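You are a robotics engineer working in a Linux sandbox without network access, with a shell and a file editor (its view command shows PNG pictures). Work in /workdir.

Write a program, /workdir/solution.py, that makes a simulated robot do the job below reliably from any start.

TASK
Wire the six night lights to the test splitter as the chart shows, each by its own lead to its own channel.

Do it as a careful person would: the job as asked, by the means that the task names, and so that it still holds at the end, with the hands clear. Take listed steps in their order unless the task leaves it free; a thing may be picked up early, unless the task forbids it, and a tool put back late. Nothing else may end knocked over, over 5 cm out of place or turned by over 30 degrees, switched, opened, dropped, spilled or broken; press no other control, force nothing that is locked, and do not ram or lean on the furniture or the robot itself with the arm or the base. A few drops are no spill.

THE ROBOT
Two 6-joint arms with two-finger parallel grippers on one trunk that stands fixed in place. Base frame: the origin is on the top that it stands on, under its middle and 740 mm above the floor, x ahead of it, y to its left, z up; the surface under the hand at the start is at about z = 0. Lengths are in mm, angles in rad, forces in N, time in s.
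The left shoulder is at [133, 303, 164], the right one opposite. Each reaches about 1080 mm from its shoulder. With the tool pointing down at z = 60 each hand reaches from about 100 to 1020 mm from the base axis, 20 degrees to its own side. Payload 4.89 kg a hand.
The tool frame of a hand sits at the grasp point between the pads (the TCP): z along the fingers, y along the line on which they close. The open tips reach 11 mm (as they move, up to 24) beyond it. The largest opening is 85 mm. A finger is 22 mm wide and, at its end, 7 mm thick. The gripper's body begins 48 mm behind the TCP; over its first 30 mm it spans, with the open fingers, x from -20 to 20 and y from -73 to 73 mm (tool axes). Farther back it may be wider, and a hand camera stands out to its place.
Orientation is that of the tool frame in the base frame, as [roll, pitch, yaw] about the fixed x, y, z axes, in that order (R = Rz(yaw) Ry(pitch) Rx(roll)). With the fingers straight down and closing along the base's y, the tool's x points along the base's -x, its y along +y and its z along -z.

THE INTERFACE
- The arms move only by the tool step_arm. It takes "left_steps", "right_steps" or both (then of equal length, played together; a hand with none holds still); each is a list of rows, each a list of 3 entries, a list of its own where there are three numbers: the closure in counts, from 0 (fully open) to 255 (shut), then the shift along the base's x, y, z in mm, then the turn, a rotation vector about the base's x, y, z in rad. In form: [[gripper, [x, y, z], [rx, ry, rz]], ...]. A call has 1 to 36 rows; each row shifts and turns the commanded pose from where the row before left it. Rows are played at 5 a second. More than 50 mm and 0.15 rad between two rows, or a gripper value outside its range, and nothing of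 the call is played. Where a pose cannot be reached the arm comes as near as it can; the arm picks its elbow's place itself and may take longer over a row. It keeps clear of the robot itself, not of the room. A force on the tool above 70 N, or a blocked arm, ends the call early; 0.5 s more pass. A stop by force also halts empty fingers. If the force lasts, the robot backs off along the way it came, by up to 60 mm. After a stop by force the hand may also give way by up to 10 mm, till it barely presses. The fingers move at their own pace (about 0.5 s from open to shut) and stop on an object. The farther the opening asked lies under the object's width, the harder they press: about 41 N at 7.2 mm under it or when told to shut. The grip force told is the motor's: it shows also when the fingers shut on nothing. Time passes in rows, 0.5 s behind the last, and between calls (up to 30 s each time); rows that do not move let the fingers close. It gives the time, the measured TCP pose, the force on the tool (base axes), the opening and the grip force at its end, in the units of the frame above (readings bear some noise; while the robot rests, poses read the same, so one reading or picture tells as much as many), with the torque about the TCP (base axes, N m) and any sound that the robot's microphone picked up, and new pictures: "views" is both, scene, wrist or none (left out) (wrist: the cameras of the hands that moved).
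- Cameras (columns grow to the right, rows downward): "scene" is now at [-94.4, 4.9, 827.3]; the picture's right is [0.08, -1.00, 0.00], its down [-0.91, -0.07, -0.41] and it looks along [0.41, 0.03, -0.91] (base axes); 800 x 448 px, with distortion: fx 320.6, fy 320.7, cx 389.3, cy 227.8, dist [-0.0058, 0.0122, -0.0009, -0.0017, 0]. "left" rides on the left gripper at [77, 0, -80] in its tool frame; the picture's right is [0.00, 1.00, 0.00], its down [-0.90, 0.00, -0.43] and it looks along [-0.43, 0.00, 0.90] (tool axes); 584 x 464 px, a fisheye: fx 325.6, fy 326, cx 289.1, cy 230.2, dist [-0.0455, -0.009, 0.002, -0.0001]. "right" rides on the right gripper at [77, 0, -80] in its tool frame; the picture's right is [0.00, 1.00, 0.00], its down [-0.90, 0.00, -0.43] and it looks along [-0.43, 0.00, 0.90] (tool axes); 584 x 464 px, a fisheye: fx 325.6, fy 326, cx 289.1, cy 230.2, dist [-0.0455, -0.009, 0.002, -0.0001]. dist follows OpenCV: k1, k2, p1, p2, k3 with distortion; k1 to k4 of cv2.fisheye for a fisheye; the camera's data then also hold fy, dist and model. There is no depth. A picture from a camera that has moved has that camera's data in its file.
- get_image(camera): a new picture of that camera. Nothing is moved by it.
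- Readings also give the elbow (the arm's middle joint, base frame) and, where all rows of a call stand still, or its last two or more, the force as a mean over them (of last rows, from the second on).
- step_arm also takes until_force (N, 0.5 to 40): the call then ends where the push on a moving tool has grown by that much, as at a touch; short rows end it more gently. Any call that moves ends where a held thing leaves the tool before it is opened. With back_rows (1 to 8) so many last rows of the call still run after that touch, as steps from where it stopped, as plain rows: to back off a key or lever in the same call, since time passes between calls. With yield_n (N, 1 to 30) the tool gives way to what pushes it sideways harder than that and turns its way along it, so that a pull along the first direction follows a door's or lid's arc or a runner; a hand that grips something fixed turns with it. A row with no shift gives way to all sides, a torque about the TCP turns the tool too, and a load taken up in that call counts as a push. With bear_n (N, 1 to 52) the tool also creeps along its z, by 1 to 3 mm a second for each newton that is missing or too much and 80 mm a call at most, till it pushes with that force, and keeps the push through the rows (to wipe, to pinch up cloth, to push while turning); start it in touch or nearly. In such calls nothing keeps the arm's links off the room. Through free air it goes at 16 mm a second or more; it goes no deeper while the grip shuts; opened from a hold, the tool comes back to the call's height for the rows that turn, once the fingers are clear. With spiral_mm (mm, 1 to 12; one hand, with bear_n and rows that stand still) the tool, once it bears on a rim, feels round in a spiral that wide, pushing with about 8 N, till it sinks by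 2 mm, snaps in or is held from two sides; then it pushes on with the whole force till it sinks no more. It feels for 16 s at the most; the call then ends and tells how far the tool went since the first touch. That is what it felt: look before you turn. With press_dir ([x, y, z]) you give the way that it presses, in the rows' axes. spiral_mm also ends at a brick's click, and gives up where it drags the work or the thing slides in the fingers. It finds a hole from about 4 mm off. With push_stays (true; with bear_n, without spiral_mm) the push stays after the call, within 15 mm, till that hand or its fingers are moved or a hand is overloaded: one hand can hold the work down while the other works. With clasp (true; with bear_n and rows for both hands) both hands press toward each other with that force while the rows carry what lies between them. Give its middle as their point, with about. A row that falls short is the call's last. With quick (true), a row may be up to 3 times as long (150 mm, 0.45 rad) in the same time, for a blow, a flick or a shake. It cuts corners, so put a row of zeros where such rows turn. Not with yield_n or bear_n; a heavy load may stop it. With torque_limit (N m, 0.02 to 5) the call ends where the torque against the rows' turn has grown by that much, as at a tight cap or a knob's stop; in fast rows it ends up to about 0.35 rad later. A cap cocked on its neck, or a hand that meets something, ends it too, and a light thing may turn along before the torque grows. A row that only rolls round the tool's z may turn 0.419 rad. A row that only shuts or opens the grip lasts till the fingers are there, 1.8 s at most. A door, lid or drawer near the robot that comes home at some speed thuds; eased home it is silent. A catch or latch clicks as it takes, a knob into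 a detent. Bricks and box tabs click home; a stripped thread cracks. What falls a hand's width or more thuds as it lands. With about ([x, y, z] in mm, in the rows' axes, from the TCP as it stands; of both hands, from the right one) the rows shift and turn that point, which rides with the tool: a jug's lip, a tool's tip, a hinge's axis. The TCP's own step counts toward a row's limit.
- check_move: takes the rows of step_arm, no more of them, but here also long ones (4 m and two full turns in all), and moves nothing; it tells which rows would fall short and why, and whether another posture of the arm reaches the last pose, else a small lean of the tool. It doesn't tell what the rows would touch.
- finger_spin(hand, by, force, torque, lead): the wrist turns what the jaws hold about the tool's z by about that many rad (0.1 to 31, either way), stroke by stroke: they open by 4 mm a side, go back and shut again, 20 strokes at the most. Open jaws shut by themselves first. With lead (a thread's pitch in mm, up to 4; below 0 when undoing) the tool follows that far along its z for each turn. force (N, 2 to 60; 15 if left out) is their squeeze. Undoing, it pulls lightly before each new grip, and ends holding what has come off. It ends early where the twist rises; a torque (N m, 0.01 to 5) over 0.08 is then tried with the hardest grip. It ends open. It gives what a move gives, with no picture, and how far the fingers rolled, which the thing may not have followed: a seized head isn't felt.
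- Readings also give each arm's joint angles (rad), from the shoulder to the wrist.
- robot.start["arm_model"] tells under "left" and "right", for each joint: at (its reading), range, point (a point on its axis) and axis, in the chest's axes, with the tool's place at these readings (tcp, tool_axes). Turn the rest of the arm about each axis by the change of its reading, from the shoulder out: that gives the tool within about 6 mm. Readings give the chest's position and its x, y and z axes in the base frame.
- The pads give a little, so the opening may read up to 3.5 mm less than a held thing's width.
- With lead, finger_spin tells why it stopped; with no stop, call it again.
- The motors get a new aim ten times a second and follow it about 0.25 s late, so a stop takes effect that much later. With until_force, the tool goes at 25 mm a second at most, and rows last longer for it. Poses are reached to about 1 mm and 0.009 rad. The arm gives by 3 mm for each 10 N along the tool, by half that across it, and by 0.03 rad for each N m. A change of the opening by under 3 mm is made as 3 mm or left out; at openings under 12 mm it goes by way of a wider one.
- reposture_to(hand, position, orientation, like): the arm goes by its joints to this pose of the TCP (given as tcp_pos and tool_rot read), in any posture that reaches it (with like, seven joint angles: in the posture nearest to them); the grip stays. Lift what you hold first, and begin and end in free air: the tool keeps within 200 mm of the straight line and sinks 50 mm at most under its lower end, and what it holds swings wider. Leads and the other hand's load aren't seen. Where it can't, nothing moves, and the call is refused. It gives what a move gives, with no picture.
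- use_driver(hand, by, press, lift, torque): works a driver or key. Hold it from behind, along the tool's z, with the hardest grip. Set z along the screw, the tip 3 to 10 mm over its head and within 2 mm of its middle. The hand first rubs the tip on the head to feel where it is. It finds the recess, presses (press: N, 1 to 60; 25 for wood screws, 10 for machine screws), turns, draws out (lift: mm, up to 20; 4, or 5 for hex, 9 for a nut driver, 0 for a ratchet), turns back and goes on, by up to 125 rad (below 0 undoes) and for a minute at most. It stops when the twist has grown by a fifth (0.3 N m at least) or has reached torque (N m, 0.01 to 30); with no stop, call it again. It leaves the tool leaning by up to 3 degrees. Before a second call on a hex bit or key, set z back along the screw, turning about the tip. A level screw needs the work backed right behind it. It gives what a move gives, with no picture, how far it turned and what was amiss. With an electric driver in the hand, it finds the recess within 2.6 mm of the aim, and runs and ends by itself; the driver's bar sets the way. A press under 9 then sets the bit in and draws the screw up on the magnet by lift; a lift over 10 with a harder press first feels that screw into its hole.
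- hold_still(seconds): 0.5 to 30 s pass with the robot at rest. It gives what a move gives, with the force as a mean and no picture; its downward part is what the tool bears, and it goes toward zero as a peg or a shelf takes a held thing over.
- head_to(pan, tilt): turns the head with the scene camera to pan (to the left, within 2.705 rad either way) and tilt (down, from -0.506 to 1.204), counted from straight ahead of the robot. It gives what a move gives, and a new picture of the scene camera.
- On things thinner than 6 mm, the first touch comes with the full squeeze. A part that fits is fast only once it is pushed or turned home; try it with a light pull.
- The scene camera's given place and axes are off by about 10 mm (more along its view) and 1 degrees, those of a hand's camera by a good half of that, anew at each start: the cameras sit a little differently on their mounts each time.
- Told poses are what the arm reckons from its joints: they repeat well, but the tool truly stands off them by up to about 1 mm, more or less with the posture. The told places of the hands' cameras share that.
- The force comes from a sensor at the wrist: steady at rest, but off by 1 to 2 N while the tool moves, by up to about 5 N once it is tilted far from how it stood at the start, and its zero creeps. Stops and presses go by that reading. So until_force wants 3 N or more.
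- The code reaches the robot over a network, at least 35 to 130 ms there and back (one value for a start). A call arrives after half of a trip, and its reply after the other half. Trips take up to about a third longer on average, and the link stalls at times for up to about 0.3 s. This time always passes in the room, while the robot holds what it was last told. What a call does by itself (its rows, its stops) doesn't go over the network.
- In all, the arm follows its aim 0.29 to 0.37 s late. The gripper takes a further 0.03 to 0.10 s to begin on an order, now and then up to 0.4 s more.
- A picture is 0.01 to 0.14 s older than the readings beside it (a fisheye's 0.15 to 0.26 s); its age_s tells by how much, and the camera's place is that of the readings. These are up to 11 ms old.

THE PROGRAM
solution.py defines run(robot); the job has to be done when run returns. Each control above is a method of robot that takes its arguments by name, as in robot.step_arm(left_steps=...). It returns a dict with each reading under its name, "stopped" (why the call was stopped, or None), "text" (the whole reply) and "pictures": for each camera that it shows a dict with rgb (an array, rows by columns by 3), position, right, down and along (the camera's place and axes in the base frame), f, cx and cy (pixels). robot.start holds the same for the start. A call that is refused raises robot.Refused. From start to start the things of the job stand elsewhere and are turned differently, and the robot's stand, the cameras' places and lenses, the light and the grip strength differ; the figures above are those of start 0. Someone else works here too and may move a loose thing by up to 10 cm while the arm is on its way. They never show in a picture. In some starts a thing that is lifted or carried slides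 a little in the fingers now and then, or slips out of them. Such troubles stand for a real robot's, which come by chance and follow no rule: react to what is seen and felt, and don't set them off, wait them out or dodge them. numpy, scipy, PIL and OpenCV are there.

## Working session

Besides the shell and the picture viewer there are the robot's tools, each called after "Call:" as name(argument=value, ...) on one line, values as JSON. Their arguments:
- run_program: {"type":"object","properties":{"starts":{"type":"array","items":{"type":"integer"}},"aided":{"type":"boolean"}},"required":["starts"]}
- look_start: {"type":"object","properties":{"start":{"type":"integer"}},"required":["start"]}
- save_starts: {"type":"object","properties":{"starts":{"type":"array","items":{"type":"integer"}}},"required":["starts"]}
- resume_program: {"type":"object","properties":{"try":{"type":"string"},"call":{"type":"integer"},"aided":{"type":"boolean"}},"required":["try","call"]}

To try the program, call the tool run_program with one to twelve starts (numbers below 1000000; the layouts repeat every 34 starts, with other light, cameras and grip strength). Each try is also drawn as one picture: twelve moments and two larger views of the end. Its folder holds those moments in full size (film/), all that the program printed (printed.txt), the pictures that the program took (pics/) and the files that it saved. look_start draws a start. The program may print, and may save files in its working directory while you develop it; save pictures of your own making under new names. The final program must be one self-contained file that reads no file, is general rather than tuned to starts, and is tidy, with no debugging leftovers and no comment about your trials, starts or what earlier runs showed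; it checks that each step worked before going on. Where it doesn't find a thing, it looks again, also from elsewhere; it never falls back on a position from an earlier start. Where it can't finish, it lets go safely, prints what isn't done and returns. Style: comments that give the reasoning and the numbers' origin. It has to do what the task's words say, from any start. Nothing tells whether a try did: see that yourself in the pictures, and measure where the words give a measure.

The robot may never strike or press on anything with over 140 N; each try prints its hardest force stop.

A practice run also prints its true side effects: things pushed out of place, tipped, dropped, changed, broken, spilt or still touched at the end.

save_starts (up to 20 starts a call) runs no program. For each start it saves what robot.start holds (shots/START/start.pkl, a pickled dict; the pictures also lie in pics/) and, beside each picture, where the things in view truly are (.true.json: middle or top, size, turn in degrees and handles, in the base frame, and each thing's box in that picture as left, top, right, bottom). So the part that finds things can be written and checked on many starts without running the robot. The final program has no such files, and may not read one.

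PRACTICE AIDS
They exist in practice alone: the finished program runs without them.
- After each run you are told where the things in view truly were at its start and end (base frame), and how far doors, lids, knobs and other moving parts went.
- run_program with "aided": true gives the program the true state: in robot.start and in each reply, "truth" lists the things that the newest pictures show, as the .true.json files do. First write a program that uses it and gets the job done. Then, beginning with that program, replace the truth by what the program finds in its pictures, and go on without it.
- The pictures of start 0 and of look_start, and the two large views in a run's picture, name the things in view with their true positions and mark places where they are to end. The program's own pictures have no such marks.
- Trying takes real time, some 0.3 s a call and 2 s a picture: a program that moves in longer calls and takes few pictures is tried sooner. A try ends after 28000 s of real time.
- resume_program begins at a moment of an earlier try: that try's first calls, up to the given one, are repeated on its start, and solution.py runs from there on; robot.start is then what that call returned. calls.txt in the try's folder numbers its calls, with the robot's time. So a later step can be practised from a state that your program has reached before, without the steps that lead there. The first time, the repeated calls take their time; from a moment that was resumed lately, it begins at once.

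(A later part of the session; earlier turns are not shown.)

```bash
cd /workdir; cat src/p_job.py
```

```text
STAGE_GAPS = (12.0, 24.0)  # from this far off, the socket shows past the held plug's tip
# Aims about a socket's middle (sideways, up).  The arm lands about 0.5 mm off, anew each time; a flat
# plug finds its way from 1 mm sideways and 1.5 mm in height; one that lay on a cord points up or down.
SEARCH = ((0, 0), (0, 0), (0, 1.8), (0, -1.8), (1.2, 0), (-1.2, 0), (0, 3.6), (0, -3.6), (0, 5.4), (0, -5.4))
FIRMEST = 40               # the most that until_force takes; the stop comes some 5 N later
MAX_STEPS = 80             # twelve do the job if nothing is in the way


class Job:
    def __init__(self, robot):
        self.robot = robot
        self.arms = [Arm(robot, "left"), Arm(robot, "right")]
        self.bench, self.rail, self.focus = None, None, -70.0     # focus: the u at which the work goes on
        self.presses, self.inspected = collections.Counter(), False

    def give_way_to(self, arm):
        for other in self.arms:
            if other is not arm:
                other.park()

    def look_from(self, arm, target):
        """Take this arm's open hand to a pose for a picture; None if it can't go."""
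        self.give_way_to(arm)
        way = arm.way_to(target)
        if not arm.can_reach(*way):
            return None
        arm.set_opening(FULL_OPENING)
        arm.parked = False
        arm.move(*way, look=True)
        return arm.view()

    def get_bearings(self):
        """Read the chart and find the rail with the head, then measure the rail with a hand."""
        for arm in self.arms:
            arm.park()
        chart = None
        for pan, tilt in ((0.45, 1.05), (0.0, 1.05), (0.8, 0.95), (-0.4, 1.05)):
            view = View(self.robot.head_to(pan=pan, tilt=tilt)["pictures"]["scene"])
            rough = find_rail(view)
            chart = chart or read_chart(view, rough)
            if not chart:
                continue
            # Leaning back, the hand sees the sockets past its fingertips from well before the face.
            for u, arm in itertools.product((0, -90, -180, 120), self.arms[::-1]):
                target = pose(rough.point(u, 70, 115), rough.yaw, np.radians(20))
                close = arm.may_reach(target, 10) and self.look_from(arm, target)
                self.rail = close and fit_rail(close, rough)
                if self.rail:
                    self.bench = Bench(self.arms, self.rail, chart)
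                    return
        raise Setback("the rail and its chart weren't found")

    def scan(self, arm, target):
        """Bring the mat up to date from this pose; False if the arm can't go there."""
        view = arm.may_reach(target) and self.look_from(arm, target)
        if view:
            self.bench.mat = Mat(view, self.rail, arm.finger_tips(), self.bench.mat)
        return bool(view)

    def survey(self, colours, most):
        """Look from high up, from the focus outward, till a plug of each of these leads is known."""
        stations = [(abs(u - self.focus) + 500 * arm.parked + 2 * (d - 100), arm,
                     pose(self.rail.point(u, d, 280), self.rail.yaw, np.radians(-15)))
                    for u, d in ((-200, 100), (-70, 100), (70, 100), (220, 100), (-150, 220), (150, 220))
                    for arm in self.arms]
        for _, arm, target in sorted(stations, key=lambda station: station[0]):
            if self.scan(arm, target):
                for colour in colours:
                    self.bench.plugs[colour] = self.bench.find_plugs(colour) or self.bench.plugs[colour]
                most -= 1
                if most == 0 or all(self.bench.plugs[colour] for colour in colours):
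                    return

    def plan(self, colour, loyalty):
        """The best hold on this lead that its arm really reaches, with the way on from there.

        loyalty favours the hold that the hand is over already.
        """
        bench, failed = self.bench, []

        @functools.cache
        def tracks(arm, socket):
            """A lead is laid whenever its other plug is loose."""
            far = bench.far_socket(socket)
            return None if far in bench.seated else bench.tracks(arm, colour, socket_pose(self.rail, socket, 0.0), far)

        def laying(arm, socket):
            laid = tracks(arm, socket)
            return 0 if laid is None else min([track.cost - 4 for track in laid[:1]] + [15])

        def cost(hold):
            """A lead that is only moved now still has to be laid later, by either arm."""
            layers, socket = self.arms if hold.socket is None else [hold.arm], bench.socket(colour, hold.spot.kind)
            return hold.cost + min(laying(arm, socket) for arm in layers) - loyalty * hold.is_under_hand()

        for hold in sorted(bench.holds(colour), key=cost):
            if len(failed) < 40 and not any(map(hold.is_like, failed)):
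                if self.find_way(hold, hold.socket is not None and tracks(hold.arm, hold.socket) or []):
                    return hold
                failed.append(hold)
        raise Setback(f"no hold on the {colour} lead is in reach")

    def find_way(self, hold, tracks):
        """Settle the hold's way to its socket, by one of these tracks if possible, or to a free place."""
        arm, bench, spot = hold.arm, self.bench, hold.spot
        self.give_way_to(arm)
        taking = [*arm.way_to(hold.hover), hold.pose, at_height(hold.pose, CARRY_Z)]
        if not arm.can_reach(*taking):
            return False
        if hold.socket is None:
            far, ends = bench.far_socket(bench.socket(hold.colour, spot.kind)), bench.free_places(hold)[:9:2]
            choices = [([end], track) for end in ends if far not in bench.seated
                       for track in bench.tracks(arm, hold.colour, end, far)[:1]] + [([end], None) for end in ends]
        else:
            gap = STAGE_GAPS[0] + TIP_END - BODY_HALF + norm(spot.point - spot.plug.centre)
            ends = [socket_pose(self.rail, hold.socket, hold.tilt, gap) for gap in (gap, -6)]
            choices = [(ends, track) for track in tracks[:6] + [None]]
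        for ends, track in choices:
            arrival = at_height(ends[0], ARRIVAL_Z)
            if track:
                lift = [arm.within_reach(at_height(hold.pose, z)) for z in (220, 350, HANG_Z)] + track.poses(arm)[:1]
            else:                                 # a leaning hand passes its own base best upright
                middle = (arm.unwind(taking[-1]) + arm.unwind(arrival)) / 2
                lift = [arm.within_reach(middle * [1, 1, 1, 1, 0])] if hold.tilt else []
            if arm.can_reach(*taking, *lift, *(track.poses(arm)[2::2] if track else []), arrival, *ends):
                hold.lift, hold.track, hold.end = lift, track, ends[-1]
                return True
        return False

    def close_in(self, colour):
        """Someone may move a lead meanwhile, so a hold on it counts only once seen from right over it."""
        bench = self.bench
        if not bench.plugs[colour]:
            self.survey([colour], 4)
        hold = self.plan(colour, 0)
        for look in range(5):
            if hold.socket in bench.seated:
                self.look_from(hold.arm, hold.hover)
                return hold
            if not self.scan(hold.arm, hold.hover):
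                break
            self.focus = self.rail.local(hold.spot.point)[0]
            bench.plugs[colour] = bench.find_plugs(colour)
            if hold.spot.plug and not bench.plugs[colour]:
                self.survey([colour], 3)
            hold = self.plan(colour, 2 + 4 * look)
            if hold.is_under_hand():
                return hold
        raise Setback(f"no hold on the {colour} lead was confirmed")

    def advance(self, hold):
        """One step on a lead: put a plug in, or lay the lead where that can be done."""
        arm, bench = hold.arm, self.bench
        self.take(hold)
        bench.fast.discard(hold.socket)
        if not hold.spot.plug or arm.width < SLEEVE_WIDTH + 1:    # a plug that sits askew is taken to a free place
            hold.check()
        bench.forget(hold.colour)
        try:
            hold.check()
            if hold.socket is not None:
                hold.note_tip()
            if hold.socket in bench.seated:
                self.pull_out(hold)
            self.carry(hold, at_height(arm.pose(), CARRY_Z), *hold.lift)
            if hold.track:
                hold.check()
                bench.landings[hold.colour].append(hold.track.points[-1])
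                self.focus = self.rail.local(hold.track.points[-1])[0]
                arm.move(*hold.track.poses(arm)[1:], step=30)
            if hold.socket is None:
                self.set_down(hold, hold.end)
            else:
                self.plug_in(hold)
        except Setback:
            if arm.is_shut() and arm.width > EMPTY and hold.socket not in bench.seated:
                self.set_down(hold)
            raise

    @staticmethod
    def take(hold):
        arm = hold.arm
        arm.set_opening(hold.spot.opening)
        # The fingers narrow on the way.  Cords may hang in the air up to the sockets' height.
        arm.move(at_height(hold.pose, CARRY_Z), at_height(hold.pose, hold.pose[2] + 26), step=20)
        arm.feel(hold.pose, 6, 5)
        if arm.point[2] > hold.pose[2] + 3.5:
            raise Setback("a finger came down on something")
        arm.work_fingers(0)

    def carry(self, hold, *targets):
        """Move with a lead in hand, and stop if it is caught on another."""
        hold.arm.move(*targets, step=35, until_force=self.bench.pull_limit(hold.colour))

    def pull_out(self, hold):
        arm, pops = hold.arm, hold.arm.heard["pop"]
        arm.move(arm.shifted(-20 * heading(self.rail.yaw)), step=5)
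        if arm.width < MORE_THAN_CORD:
            raise Setback("the fingers slid off a seated plug")
        self.bench.note_empty(hold.socket)
        arm.heard["pop"] = pops

    def set_down(self, hold, target=None):
        """Lay the held end at the target or a free place; if the cord holds the hand back, where it came from."""
        arm = hold.arm
        if target is None:
            target = (self.bench.free_places(hold) or [hold.origin])[0]
        try:
            self.carry(hold, at_height(arm.pose(), max(arm.point[2], ARRIVAL_Z)), at_height(target, ARRIVAL_Z))
        except Setback:
            target = hold.origin
            arm.move(at_height(target, min(arm.point[2], ARRIVAL_Z)), step=20)
        arm.move(at_height(target, target[2] + 20), step=35)
        arm.feel(target, 5, 5)
        self.let_go(arm)

    @staticmethod
    def let_go(arm):
        """Open by 2.5 mm a side, which the next plug in the splitter leaves room for, and rise."""
        if arm.is_shut():
            arm.work_fingers(max(arm.width + 5.5, 14))
        arm.rise(HOVER_Z)

    def sight_socket(self, hold):
        """Bring the held plug before its socket and tell where the mouth is, as seen from there."""
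        arm, rail = hold.arm, self.rail
        mouth = rail.point(SOCKET_U[hold.socket], 0, SOCKET_Z)
        stages = [hold.tip_at(mouth - gap * heading(rail.yaw), rail.yaw) for gap in STAGE_GAPS]
        # Coming straight down close to the face, the fingers stay inside the neighbours' cords.
        self.carry(hold, at_height(stages[0], ARRIVAL_Z))
        hold.check()
        for stage, gap in zip(stages, STAGE_GAPS):
            if arm.feel(stage, 8, 5, look=True) and arm.point[2] > stage[2] + 3:
                raise Setback("something lies before the socket")
            seen = find_socket(arm.view(), rail, hold.socket, gap / 2)
            if seen is not None:
                rail.settle({hold.socket: (seen, 0.1)})
                return seen
        return mouth

    def plug_in(self, hold):
        """Push the held plug in till it snaps, and let go.  If it won't go in, the hand ends clear of the socket."""
        arm, mouth = hold.arm, self.sight_socket(hold)
        yaw, ahead, snaps = self.rail.yaw, heading(self.rail.yaw), arm.heard["snap"]

        def depth():
            return (arm.point + arm.axes.apply(hold.tip) - mouth) @ ahead

        def push(force, **options):
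            arm.push(yaw, max(TIP_END - BODY_HALF - depth(), 0), force, **options)
            return arm.heard["snap"] > snaps

        def is_in_mouth():
            """The socket then keeps the tip from moving sideways."""
            before = arm.pose()
            caught = arm.feel(arm.shifted(3 * beside(yaw)), 4, 0.6)
            arm.move(before)
            return caught

        for side, up in SEARCH:
            hold.check()
            aim = hold.tip_at(mouth + side * beside(yaw) + up * UP - 5 * ahead, yaw)
            if arm.feel(aim, 6, 3):               # a finger has met the next plug's shoulder: go over it
                arm.move(arm.shifted(-2 * ahead), arm.shifted(10 * UP - 2 * ahead), at_height(aim, aim[2] + 10), step=8)
                arm.feel(aim, 8, 3)
            # Giving way sideways finds the mouth, but under a hard push it would cock the plug.
            home = push(12, yield_n=2) or push(19) or depth() > 1.5 and push(27)
            if home or depth() > 0 and is_in_mouth():
                self.bench.note_plug(hold.socket, home or push(FIRMEST))
                self.presses[hold.socket], self.inspected = 0, False
                self.let_go(arm)
                return
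            arm.move(arm.shifted(-max(depth() + 8, 2) * ahead), step=8)
        raise Setback(f"the {hold.colour} {hold.spot.kind} plug didn't go in")

    def press_home(self, socket):
        """Take a plug in doubt by its sleeve, which tells if it is there, and push on its shoulders."""
        bench = self.bench
        self.presses[socket] += 1
        holds = [bench.seated_hold(arm, socket, by_sleeve=True) for arm in self.by_turn() if serves(arm, self.rail, socket)]
        hold = next((hold for hold in holds if self.look_from(hold.arm, hold.hover)), None)
        if hold is None:
            raise Setback("a plug in doubt is out of reach")
        arm, snaps = hold.arm, hold.arm.heard["snap"]
        self.take(hold)
        if arm.width < MORE_THAN_CORD:
            bench.note_empty(socket)
        else:
            arm.push(self.rail.yaw, TIP_END - BODY_HALF + 4, FIRMEST)
            bench.note_plug(socket, arm.heard["snap"] > snaps or socket in bench.snapped)
            if socket not in bench.fast:          # it is jammed: begin anew
                self.pull_out(hold)
                self.set_down(hold)
                return
        arm.work_fingers(hold.spot.opening)
        self.let_go(arm)

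    def by_turn(self):
        """The arms, the one at work first."""
        return sorted(self.arms, key=lambda arm: arm.parked)

    def inspect(self):
        """Look down on the sockets.  A plug that doesn't show is in doubt; after a pop that this
        doesn't explain, all are."""
        bench, missing = self.bench, set()
        for u in sorted((LIGHT_U[1], 0, LIGHT_U[4]), key=lambda u: u * np.sign(-self.focus)):
            near = {socket for socket in bench.seated if abs(SOCKET_U[socket] - u) < 100}
            station = pose(self.rail.point(u, -10, 200), self.rail.yaw, np.radians(-15))
            if near and any(self.scan(arm, station) for arm in self.by_turn()):
                missing |= {socket for socket in near if not bench.mat.filled(bench.colours[socket], socket)}
        popped = sum(arm.heard.pop("pop", 0) for arm in self.arms)
        bench.fast -= bench.seated if popped > len(missing) else missing
        self.inspected = True

    def wire(self):
        """One step on the lead whose turn it is."""
        bench, hold = self.bench, None
        self.survey(bench.unfinished(), 3)
        colour = bench.next_lead()
        try:
            hold = self.close_in(colour)
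            self.advance(hold)
        except Setback:
            bench.misses[colour].append(hold and hold.spot.point)
            raise
        if hold.socket is None:                   # moving a lead mustn't become a habit either
            bench.misses[colour].append(hold.spot.point)

    def step(self):
        """Do what is most pressing; False when nothing is left."""
        bench = self.bench
        doubtful = bench and [socket for socket in bench.seated - bench.fast if self.presses[socket] < 3]
        if not bench:
            self.get_bearings()
        elif doubtful:
            self.press_home(doubtful[0])
        elif any(arm.heard["pop"] for arm in self.arms) or not (bench.unfinished() or self.inspected):
            self.inspect()
        elif bench.unfinished():
            self.wire()
        else:
            return False
        return True

    def free_hands(self):
        for arm in self.arms:
            try:
                self.let_go(arm)
            except Setback as setback:
                print(f"The {arm.hand} hand isn't clear: {setback}.")

    def report(self):
        if not self.bench:
            print("Not done: no lead is wired.")
            return
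        left = [f"the {colour} lead's {kind} plug" for colour, sockets in self.bench.chart.items()
                for kind, socket in zip(KINDS, sockets) if socket not in self.bench.fast]
        print(f"Not done: {', '.join(left)}." if left else "All six lights are wired.")


def run(robot):
    job = Job(robot)
    for _ in range(MAX_STEPS):
        try:
            if not job.step():
                break
        except Setback as setback:
            print(f"Trying again: {setback}.")
            job.free_hands()
    job.report()
```

```bash
cd /workdir; cat src/z_dev.py; cat tools/build.sh; cat tools/exp_tip.py; cat tools/sum.py; cat tools/why.py; cat tools/lib.py
```

```text
# ---------------------------------------------------------------- development wrapper
import sys as _sys, time as _time, re as _re, pickle as _pickle, traceback as _tb, builtins as _bi
_log = open('log.txt', 'w'); _T = {}; _clock = [0.0]; _n = [0]
np.set_printoptions(precision=2, suppress=True, linewidth=220)
def _L(*a): _bi.print(*a, file=_log, flush=True)
def print(*a, **k): _L('PRINT', *a); _bi.print(f'{_clock[0]:.0f}s', *a, **k)
def _fmt(x):
    if isinstance(x, Hold): return f"<{x.arm.hand} {x.colour} {x.spot.kind if x.spot.plug else 'cord-'+x.spot.kind} ->{x.socket} at {x.pose[:3].round(1)} yaw {np.degrees(x.pose[3]):.0f} tilt {np.degrees(x.pose[4]):.0f} open {x.spot.opening} shift {(x.spot.point-x.spot.plug.centre)@heading(x.spot.yaw) if x.spot.plug else 0:.1f} cost {x.cost:.1f}" + (f" land {x.track.points[-1][:2].round()} tc{x.track.cost:.1f}" if x.track else '') + '>'
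    if isinstance(x, Plug):
        t = _T.get(f'{x.colour} {x.kind} plug'); e = ''
        if t:
            d = x.centre - t['centre']; y = np.radians(t['yaw'] - 90); e = f" err[{d@heading(y):.1f},{d@beside(y):.1f},{np.degrees(wrap(x.yaw-y)):.0f}] z{t['centre'][2]:.0f}"
        return f"<{x.colour} {x.kind} {x.centre[:2].round()} {np.degrees(x.yaw):.0f} s{x.score:.2f}{e}>"
    if isinstance(x, Rail): return f'Rail({x.origin[0]:.2f},{x.origin[1]:.2f},{x.yaw:.5f})'
    if isinstance(x, Arm): return x.hand
    if isinstance(x, (Mat, View, Job, Bench)): return ''
    if isinstance(x, (list, tuple)): return '[' + ' '.join(map(_fmt, x[:6])) + ']'
    if isinstance(x, float): return f'{x:.2f}'
    return str(x).replace('\n', '')[:200]
def _wrap(owner, name, args=True):
    f = owner[name] if isinstance(owner, dict) else getattr(owner, name)
    def g(*a, **k):
        r = f(*a, **k); _L(f'   = {name}', ' '.join(map(_fmt, a)) if args else '', '->', _fmt(r)); return r
    if isinstance(owner, dict): owner[name] = g
    else: setattr(owner, name, g)
_fp = Bench.find_plugs
def _fp2(b, colour):
    r = _fp(b, colour)
    for p in r: p.colour = colour
    return r
Bench.find_plugs = _fp2
for _f in ('find_plugs', 'next_lead'): _wrap(Bench, _f, False)
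_wrap(Job, 'plan', False); _wrap(Mat, 'filled'); _wrap(Job, 'press_home')
class _Cap(BaseException): pass
_CAP = 1400
for _f in ('find_rail', 'fit_rail', 'read_chart', 'find_mount'): _wrap(globals(), _f, False)
class _Spy:
    def __init__(self, robot): self._r = robot; self.start = robot.start; self.Refused = robot.Refused
    def __getattr__(self, name):
        f = getattr(self._r, name)
        def g(**k):
            fr = _sys._getframe(1); names = []; loc = {}
            while fr and len(names) < 6:
                names.append(fr.f_code.co_name)
                for v in ('hold', 'mouth', 'tip', 'seen', 'socket'):
                    if v in fr.f_locals and v not in loc: loc[v] = fr.f_locals[v]
                fr = fr.f_back
            if _clock[0] > _CAP: raise _Cap()
            if _MODE == 'weak' and 'push' in names and 'plug_in' in names and k.get('until_force', 0) > 8 and _n[0] < 130: k['until_force'] = 8
            if name == 'step_arm' and 'work_fingers' in names and 'take' in names: k['views'] = 'wrist'
            r = f(**k); _n[0] += 1; _clock[0] = r.get('clock', _clock[0])
            for t in r.get('truth') or []: _T[t['name']] = t
            who = '<'.join(n for n in names if n not in ('play', 'g', 'step', 'wire', 'run', '_run', 'advance', '<genexpr>', '<module>', '_run_code', '_run_module_as_main'))
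            if name == 'check_move':
                if 'fall short' in r['text']: _L(f'#{_n[0]} check', who, _re.search(r'\(row.*?;', r['text'] + '(row ?;').group(0))
                return r
            h = 'left' if 'left_steps' in k else 'right'
            p = np.array(r[h + '_tcp_pos']); R = Rotation.from_euler('xyz', r[h + '_tool_rot'])
            s = f"#{_n[0]} {_clock[0]:.1f}s {who} {h[0]} {p} F{np.array(r[h+'_ft_force'])} w{r[h+'_width']}"
            if 'until_force' in k: s += f" uf{k['until_force']}"
            if r.get('stopped'): s += ' STOP' + ('' if 'as much as was asked' in r['stopped'] else ' !!' + r['stopped'])
            if 'out of reach' in r['text']: s += ' !!REACH ' + _re.search('out of reach.*', r['text']).group(0)[40:]
            if r.get('heard'): s += f" HEARD {r['heard']}"
            if 'mouth' in loc and loc.get('hold') and loc['hold'].tip is not None and norm(p - loc['mouth']) < 80:
                s += f" tip{p + R.apply(loc['hold'].tip) - loc['mouth']} rot{np.degrees((R * tool_axes(0, loc['hold'].tilt).inv()).as_rotvec()).round(1)}"
            if r.get('pictures'):
                s += ' PIC'
                if loc.get('hold') and loc['hold'].spot.plug and r[h + '_width'] < 30:
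                    pl = loc['hold']; t = next((t for t in r.get('truth') or [] if t['name'] == f'{pl.colour} {pl.spot.kind} plug'), None)
                    if t: s += f" inhand{R.inv().apply(t['centre'] - p).round(1)} tilt{t['tilt']}"
            _L(s); return r
        return g
_fs = find_socket
def find_socket(view, rail, socket, reach):
    r = _fs(view, rail, socket, reach)
    if reach > 4:
        st = np.arange(-reach, reach, FACE_STEP)
        _L('   = find_socket', socket, None if r is None else (r - rail.point(SOCKET_U[socket], 0, SOCKET_Z))[:2], round(float(face_match(view, rail, SOCKET_U[socket] + st, SOCKET_Z + st, socket < 6).max()), 2), _fmt(rail))
    return r
_run = run
_MODES = {561.6: 'weak', 557.8: 'yank'}; _MODE = None
_step = Job.step; _done = []
def _devstep(job):
    b = job.bench
    if _MODE == 'yank' and b and len(b.fast) == 4 and not _done:
        _done.append(1); s = min(b.fast); arm = next(a for a in job.by_turn() if serves(a, job.rail, s))
        h = b.seated_hold(arm, s); job.look_from(arm, h.hover); job.take(h); arm.move(arm.shifted(-40 * heading(job.rail.yaw)), step=5); job.let_go(arm); print('yanked', s)
    return _step(job)
Job.step = _devstep
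def run(robot):
    global _MODE, _CAP
    _MODE = _MODES.get(robot.start['right_tcp_pos'][0]); pass
    try: _run(_Spy(robot))
    except _Cap: print('CAP')
    except Exception: _L(_tb.format_exc()); raise
#!/bin/bash
cd /workdir
if [ "$1" = final ]; then cat src/[a-y]_*.py > solution.py; else cat src/[a-z]_*.py > solution.py; fi
python3 -m py_compile solution.py && (python3 -m pyflakes solution.py 2>/dev/null; wc -l solution.py); rm -rf __pycache__
def run(robot):
    import pickle
    st = pickle.load(open('/workdir/shots/4/start.pkl', 'rb'))
    for k in ('arm_model', 'pictures'): robot.start[k] = st[k]
    arm = Arm(robot, 'left'); name = 'black flat plug'
    def truth():
        return next(t for t in arm.reply['truth'] if t['name'] == name)
    arm.move(pose([300, 650, 280], 0, -0.2), look=True)
    for tipz, side in ((13, 1), (14.5, -1), (13, -1), (14.5, 1)):
        t = truth(); print(t)
        yaw = np.radians(t['yaw'] - 90); c = np.array(t['centre'])
        if c[2] < 7: break
        yaw = arm.swing(c) + (yaw - arm.swing(c) + np.pi / 2) % np.pi - np.pi / 2
        tilt = np.radians(24)
        ok = [(y, tl) for tl in TILTS for y in (yaw, yaw + np.pi) if arm.may_reach(grip_pose(c * [1, 1, 0] + [0, 0, 6], y, tl))]
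        yaw, tilt = ok[0]; print(np.degrees(ok))
        p = grip_pose(c * [1, 1, 0] + [0, 0, tipz + 4.2], yaw, tilt)
        arm.set_opening(25); arm.move(at_height(p, 110), at_height(p, 60), p, step=20, look=True); print(truth())
        arm.move(arm.shifted(side * 7 * beside(yaw)), arm.shifted(side * 22 * beside(yaw) + 3 * UP), step=5, look=True); print(truth(), arm.force)
        arm.set_opening(85); arm.move(at_height(p, 110), look=True)
    print(truth())
"""sum.py run [from_s to_s]: one line per take"""
import sys,re
run=sys.argv[1];lo=float(sys.argv[2]) if len(sys.argv)>2 else 0;hi=float(sys.argv[3]) if len(sys.argv)>3 else 1e9
t=0;plan='';looks=0;cur=None;out=[]
for l in open(f'/workdir/runs/{run}/log.txt'):
    l=l.rstrip()
    m=re.match(r'#(\d+) ([\d.]+)s',l)
    if m: t=float(m.group(2));n=int(m.group(1))
    if not lo<=t<=hi: continue
    if '= plan' in l: plan=l.split('-> ',1)[1]
    if ' PIC' in l and 'look_from' in l: looks+=1
    if l.startswith('#') and 'work_fingers<take' in l:
        ih=re.search(r'w[\d.]+ PIC.*',l).group(0).replace(' PIC','')
        out.append(f"#{n} {t:.0f}s L{looks} {re.sub(r' open .* cost',' c',plan)} {ih}");looks=0
    elif l.startswith('#') and 'push<plug_in' in l and out:
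        d=re.search(r'tip\[ *(\S+)',l);out[-1]+=f" |{re.search(r'uf(\d+)',l).group(1)}:{float(d.group(1)) if d else 0:.1f}"+('*' if 'snap' in l else '')+('POP' if 'pop' in l else '')
    elif l.startswith('PRINT') or '!!' in l or ('HEARD' in l) or 'Error' in l: out.append(f'    {t:.0f}s '+l[:230])
print('\n'.join(out))
"""why.py run:call colour : the holds at one picture, and why spots are dropped"""
import sys
exec(open('/workdir/tools/lib.py').read())
from show import picmap
from ov import railof
def bench_at(run,n,seated=()):
    f=picmap(run)[int(n)];h=f.split('_')[-1];rail=railof(run)
    st=pickle.load(open(f'/workdir/shots/{int(run.split("start")[1])%34}/start.pkl','rb'))
    class R: start=st
    b=Bench([Arm(R,'left'),Arm(R,'right')],rail,{'blue':(0,8),'black':(1,6),'red':(2,7),'green':(3,11),'yellow':(4,9),'white':(5,10)})
    b.mat=matof(load(f),mount(run,h),rail);b.seated=set(seated);return b
if __name__=='__main__':
  ims=[]
  for a in sys.argv[1:]:
    run,n,c=a.split(':');b=bench_at(run,n);b.plugs[c]=b.find_plugs(c)
    for s in b.spots(c):
        if s.plug and s.cost==0:
            o=[]
            for arm in b.arms:
              for t in TILTS:
                h=Hold(arm,c,s,t);o.append(''.join(k if v else '-' for k,v in zip('rRcC',(arm.may_reach(h.pose),arm.may_reach(h.hover),is_clear(b.rail,[],h.pose,s.opening),is_clear(b.rail,[],h.hover,85)))))
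            print(a,s.kind,s.point,round(np.degrees(s.yaw)),'covered',b.mat.in_the_way(s.point,s.yaw,s.width,s.opening),*o)
    M=b.mat;A=bgr(M.view.colours(M.rail.point(MAT_U[None],MAT_D[:,None],6)));B=np.zeros(A.shape,np.float32)
    for k,s in M.shares.items(): B+=np.minimum(s,M.clutter)[...,None]*np.array(COL[k])
    B=bgr(B+40*M.seen[...,None]);q=cells(b.rail,b.plugs[c][0].centre if b.plugs[c] else M.view.position).astype(int)
    for I in (A,B): ims.append(cv2.copyMakeBorder(I,100,100,100,100,0)[q[1]+30:q[1]+170,q[0]+20:q[0]+180][:,::-1])
  cv2.imwrite('/workdir/v/m.png',mont(ims,4,2.2))
import glob,sys
sys.path.insert(0,'/workdir/tools')
exec(''.join(open(f).read() for f in sorted(glob.glob('/workdir/src/[a-y]_*.py'))))
from cam import load
from mont import mont
import pickle,json,time,re
np.set_printoptions(precision=2,suppress=True,linewidth=160)
def bgr(a): return np.clip(a,0,255).astype(np.uint8)[:,:,::-1].copy()
def truth(path):
    return {t['name']:t for t in json.load(open(path+'.true.json'))['things']}
def toolpose(p):
    """tool pose from a hand picture's told camera pose"""
    Rc=np.column_stack([p['right'],p['down'],p['along']]);a=np.arctan2(.4306,.9026)
    C=np.array([[0,1,0],[-np.cos(a),0,-np.sin(a)],[-np.sin(a),0,np.cos(a)]]).T
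    R=Rotation.from_matrix(Rc@C.T);return p['position']-R.apply([77,0,-80]),R
def pics(run,h): return [f[:-4] for f in sorted(glob.glob(f'/workdir/runs/{run}/pics/*_{h}.png'))]
_M={}
def mount(run,h):
    if (run,h) not in _M:
        P=[load(f) for f in pics(run,h)[:2]];_M[run,h]=find_mount(P,*toolpose(P[-1]))
    return _M[run,h][0]
COL=dict(red=(255,0,0),green=(0,200,0),blue=(0,80,255),yellow=(255,230,0),white=(255,255,255),black=(170,0,200))
def matof(p,m,rail):
    pt,ax=toolpose(p);return Mat(View(p,m),rail,pt+ax.apply([[11,43,11],[11,-43,11]]))
def showmat(M,plugs=()):
    a=M.view.colours(M.rail.point(MAT_U[None],MAT_D[:,None],6))*(0.35+0.65*M.seen[...,None])
    b=np.zeros_like(a)+50*M.seen[...,None]
    for c,s in M.shares.items(): b+=s[...,None]*np.array(COL[c])
    a,b=bgr(a),bgr(b)
    for p in plugs:
        for part in plug_parts(p.kind,p.centre,p.yaw)[:2]:
            cv2.polylines(a,[cv2.convexHull(np.round(M.outline(part)*16).astype(np.int32))],True,(255,0,255),1,cv2.LINE_AA,4)
    r,c=np.nonzero(M.seen);sl=np.s_[:r.max()+1,c.min():c.max()+1]
    return a[sl][:,::-1].copy(),b[sl][:,::-1].copy()
```

```bash
cd /workdir; ls runs/016_start14; head -30 runs/016_start14/calls.txt; python3 tools/sum.py 016_start3 | head -30; cat src/d_sockets.py
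```

```text
calls.txt
film
film.png
log.txt
pics
printed.txt
solution.py
1 6.4 s step_arm
2 10.3 s step_arm
3 11.6 s head_to
4 12.8 s check_move
5 18.2 s step_arm
6 19.6 s check_move
7 21.8 s step_arm
8 26.1 s check_move
9 26.2 s check_move
10 26.3 s check_move
11 29.6 s step_arm
12 30.6 s check_move
13 31.1 s check_move
14 32.8 s step_arm
15 34.8 s step_arm
16 36.2 s step_arm
17 74.2 s step_arm
18 79.2 s step_arm
19 82.3 s step_arm
20 83.5 s step_arm
21 85.5 s step_arm
22 86.8 s step_arm
23 88.2 s step_arm
24 88.3 s check_move
25 90.7 s step_arm
26 94.9 s check_move
27 95.0 s check_move
28 95.0 s check_move
29 97.4 s step_arm
30 98.4 s check_move
#18 36s L3 <right black round ->None at [360.6  94.2  25.5] yaw 76 tilt 0 c 13.0 land [ 126. -112.] tc6.5> w12.2 inhand[-0.9  0.3 19.4] tilt90
    69s #20 69.3s move<_devstep r [ 57.3  14.4 242.6] F[ 0.3 -0.1  0.6] w12.2 !!REACH rm can: row 12 (row 12: the arm would meet the robot's body; short by 13.0 mm and 0.0 rad)
#37 96s L2 <right green flat ->3 at [355.4 381.4  25.5] yaw 103 tilt 0 c 0.0 land [ 155. -110.] tc3.1> w16.7 |8:1.7 |8:1.7 |8:1.7 |8:1.7
#55 158s L1 <right green flat ->3 at [355.4 381.4  25.5] yaw 103 tilt 0 c 0.0 land [ 155. -110.] tc3.1> w0.0
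#68 176s L2 <right yellow flat ->4 at [244.9 -57.1  25.5] yaw 86 tilt 0 c 0.0 land [ 291. -187.] tc2.6> w16.7 inhand[-2.6  0.4 19.3] tilt90 |8:-1.0 |8:0.9 |8:1.1
#85 227s L1 <right yellow flat ->4 at [244.9 -57.1  25.5] yaw 86 tilt 0 c 0.0 land [ 291. -187.] tc2.6> w0.0
#98 245s L2 <right white flat ->5 at [290.7 202.   25.5] yaw 87 tilt 0 c 0.0 land [ 225. -186.] tc2.4> w16.7 inhand[-0.1  0.7 20.1] tilt90 |8:2.0 |8:4.7 |8:4.6 |8:4.4
#116 306s L1 <right white flat ->5 at [290.7 202.   25.5] yaw 87 tilt 0 c 0.0 land [ 225. -186.] tc2.4> w0.0
#141 336s L5 <right blue round ->None at [399.6 -52.8  26.9] yaw 112 tilt -12 c 14.0 land [ 42. 116.] tc10.5> w12.2 inhand[-1.6  1.  20.9] tilt90
#159 397s L2 <right blue round ->8 at [301.2 431.9  25.5] yaw 10 tilt 0 c 12.0 land [106.  12.] tc5.9> w11.8 inhand[-2.7 -0.5 19.4] tilt91 |12:4.7 |19:7.8*
#179 464s L2 <right blue flat ->0 at [135.4  43.5  25.5] yaw -127 tilt 0 c 0.0> w17.1 inhand[-5.3  0.1 19.4] tilt90 |12:2.6 |19:6.6*
#198 507s L2 <right black round ->None at [195.4 128.8  25.5] yaw 55 tilt 0 c 13.0 land [  38. -159.] tc7.9> w11.8 inhand[-2.2 -0.4 19.2] tilt90
#231 603s L3 <left black round ->6 at [302.2 149.   25.5] yaw 35 tilt 0 c 12.0 land [106. 198.] tc11.2> w12.2 inhand[-1.4  0.2 19.8] tilt90 |12:4.9 |19:8.1*
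#256 674s L2 <right black flat ->None at [161.3 279.3  26.9] yaw -119 tilt -12 c 11.0> w17.1 inhand[-4.7  0.5 20.8] tilt90
    706s PRINT Trying again: a finger came down on something.
#284 720s L4 <right green flat ->3 at [410.9 105.9  25.5] yaw 11 tilt 0 c 2.5 land [98. 53.] tc7.9> w16.7 |12:0.2 |19:3.7 |27:4.3 |40:6.7
#302 780s L1 <right green flat ->3 at [410.9 105.9  25.5] yaw 11 tilt 0 c 2.5 land [98. 53.] tc7.9> w7.6
    783s #303 783.4s feel<push<press_home r [406.9 115.1  50.8] F[-1.4  0.1  0.3] w7.6 uf40 STOP HEARD snap
#316 803s L2 <right green round ->11 at [93.4 77.  25.5] yaw -141 tilt 0 c 0.0> w11.8 |12:4.6 |19:8.6*
#335 849s L2 <right yellow round ->9 at [ 278.8 -164.2   25.5] yaw -74 tilt 0 c 12.0 land [157. 206.] tc3.0> w12.2 inhand[-2.6 -1.5 19.8] tilt90 |12:4.1 |19:5.3 |27:9.0*
#356 918s L2 <right yellow flat ->4 at [158.2 188.8  25.5] yaw 108 tilt 0 c 0.0> w16.7 inhand[-1.7  0.3 18.8] tilt82 |12:0.5 |19:3.3 |27:3.4 |40:6.5
#373 957s L1 <right yellow flat ->4 at [158.2 188.8  25.5] yaw 108 tilt 0 c 0.0> w7.6
    961s #374 960.6s feel<push<press_home r [406.7  84.5  50.2] F[-0.7 -0.3 -0.6] w7.6 uf40 STOP HEARD snap
#387 978s L2 <right white cord-round ->None at [ 191.5 -116.5   22.7] yaw 264 tilt 0 c 40.8 land [228. 125.] tc2.8> w2.7
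#405 1034s L2 <right white flat ->5 at [239.1  99.8  25.5] yaw 74 tilt 0 c 0.0 land [  94. -141.] tc4.2> w17.1 inhand[-0.7 -0.1 18.3] tilt85 |12:2.8 |19:3.8 |27:5.6 |40:10.1*
#429 1102s L2 <right white round ->10 at [ 107.4 -103.    25.5] yaw -110 tilt 0 c 0.0> w11.8 inhand[-4.9 -0.6 19.6] tilt90 |12:3.6 |19:6.7 |27:8.3*
#467 1147s L2 <right red round ->7 at [226.5 374.   25.5] yaw 99 tilt 0 c 12.0> w12.2 inhand[-2.6  0.2 19.6] tilt90 |12:4.1 |19:6.0 |27:8.9*
#489 1186s L2 <right red flat ->2 at [188.4 371.8  26.9] yaw 123 tilt 12 c 1.0> w16.7 inhand[-2.7  0.4 22.1] tilt90 |12:-0.3 |19:8.5*
#508 1227s L2 <right black flat ->1 at [267.  410.   25.5] yaw 129 tilt 0 c 1.1> w19.4 inhand[-0.9  0.4 17.9] tilt90
    1239s PRINT Trying again: the fingers are 19.4 mm apart, not square on the black lead.
FACE_STEP = 0.4           # mm a pixel when the rail's face is unrolled


def socket_pattern(flat):
    """A socket as seen from the front: a dark hole, a thin light rim, and the face around."""
    u, z = np.meshgrid(np.arange(-22, 23) if flat else np.arange(-13, 14), np.arange(-13, 14))
    u, z = np.abs(u) * FACE_STEP, np.abs(z) * FACE_STEP
    outside = np.maximum(u - 7.0, z - 3.0) if flat else np.hypot(u, z) - 3.0
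    rim, hole = np.exp(-(outside / 0.7) ** 2), np.clip(-outside / 0.8, 0, 1)
    return (rim - 0.3 * hole if flat else 0.4 * rim - hole).astype(np.float32)


def face_match(view, rail, u, z, flat):
    """How much each place of the face, on the grid u by z, looks like a socket's middle."""
    pattern = socket_pattern(flat)
    u, z = (line[0] + FACE_STEP * (np.arange(len(line) + size - 1) - size // 2)
            for line, size in ((u, pattern.shape[1]), (z, pattern.shape[0])))
    grey = view.colours(rail.point(u[None], 0, z[:, None])).mean(-1)
    return cv2.matchTemplate(grey, pattern, cv2.TM_CCOEFF_NORMED)


def find_socket(view, rail, socket, reach):
    """A socket's middle, if it shows within reach of where the rail has it."""
    steps = np.arange(-reach, reach, FACE_STEP)
    match = face_match(view, rail, SOCKET_U[socket] + steps, SOCKET_Z + steps, socket < 6)
    if match.max() < 0.6:
        return None
    row, column = ndimage.center_of_mass(np.maximum(match - 0.85 * match.max(), 0))
    on_face = rail.point(SOCKET_U[socket] + FACE_STEP * column - reach, 0, SOCKET_Z + FACE_STEP * row - reach)
    return view.slide_to_height(on_face, SOCKET_Z)


def fit_rail(view, rough):
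    """The rail to under 1 mm, from all the sockets in a hand picture; None if too few show.

    The ports alone would fit one place along as well, so a light's socket has to be among them.
    """
    u, z = np.arange(-420, 420, FACE_STEP), np.arange(SOCKET_Z - 24, SOCKET_Z + 24, FACE_STEP)
    trials = np.mgrid[-40:40:1.0, -5:5:1.0, -0.08:0.08:0.004].reshape(3, -1, 1)
    best = (-np.inf, None)
    for depth in np.arange(-50, 51, 10):
        plane = rough.moved(0, depth)
        eye_u, eye_d = plane.local(view.position)
        socket_d = trials[1] + trials[2] * SOCKET_U
        stretch = eye_d / (eye_d - socket_d)      # along the line of sight, onto the unrolled plane
        pixels = np.stack([eye_u + stretch * (trials[0] + SOCKET_U - eye_u) - u[0],
                           view.position[2] + stretch * (SOCKET_Z - view.position[2]) - z[0]], -1) / FACE_STEP
        score = sum(np.maximum(sample(face_match(view, plane, u, z, flat), pixels[:, part]) - 0.3, 0).sum(1)
                    for flat, part in ((True, slice(6)), (False, slice(6, 12))))
        if score.max() > best[0]:
            best = (score.max(), plane.moved(*trials[:, score.argmax(), 0]))
    rail = best[1]
    for reach in (3.0, 2.0):
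        found = {socket: point for socket in range(12)
                 if (point := find_socket(view, rail, socket, reach)) is not None}
        if len(found) < 5 or max(found) < 6:
            return None
        # Far sockets are smaller in the picture and also seen more aslant.
        rail.settle({socket: (point, 0.3 * (norm(point - view.position) / 150) ** 2)
                     for socket, point in found.items()})
    return rail
```

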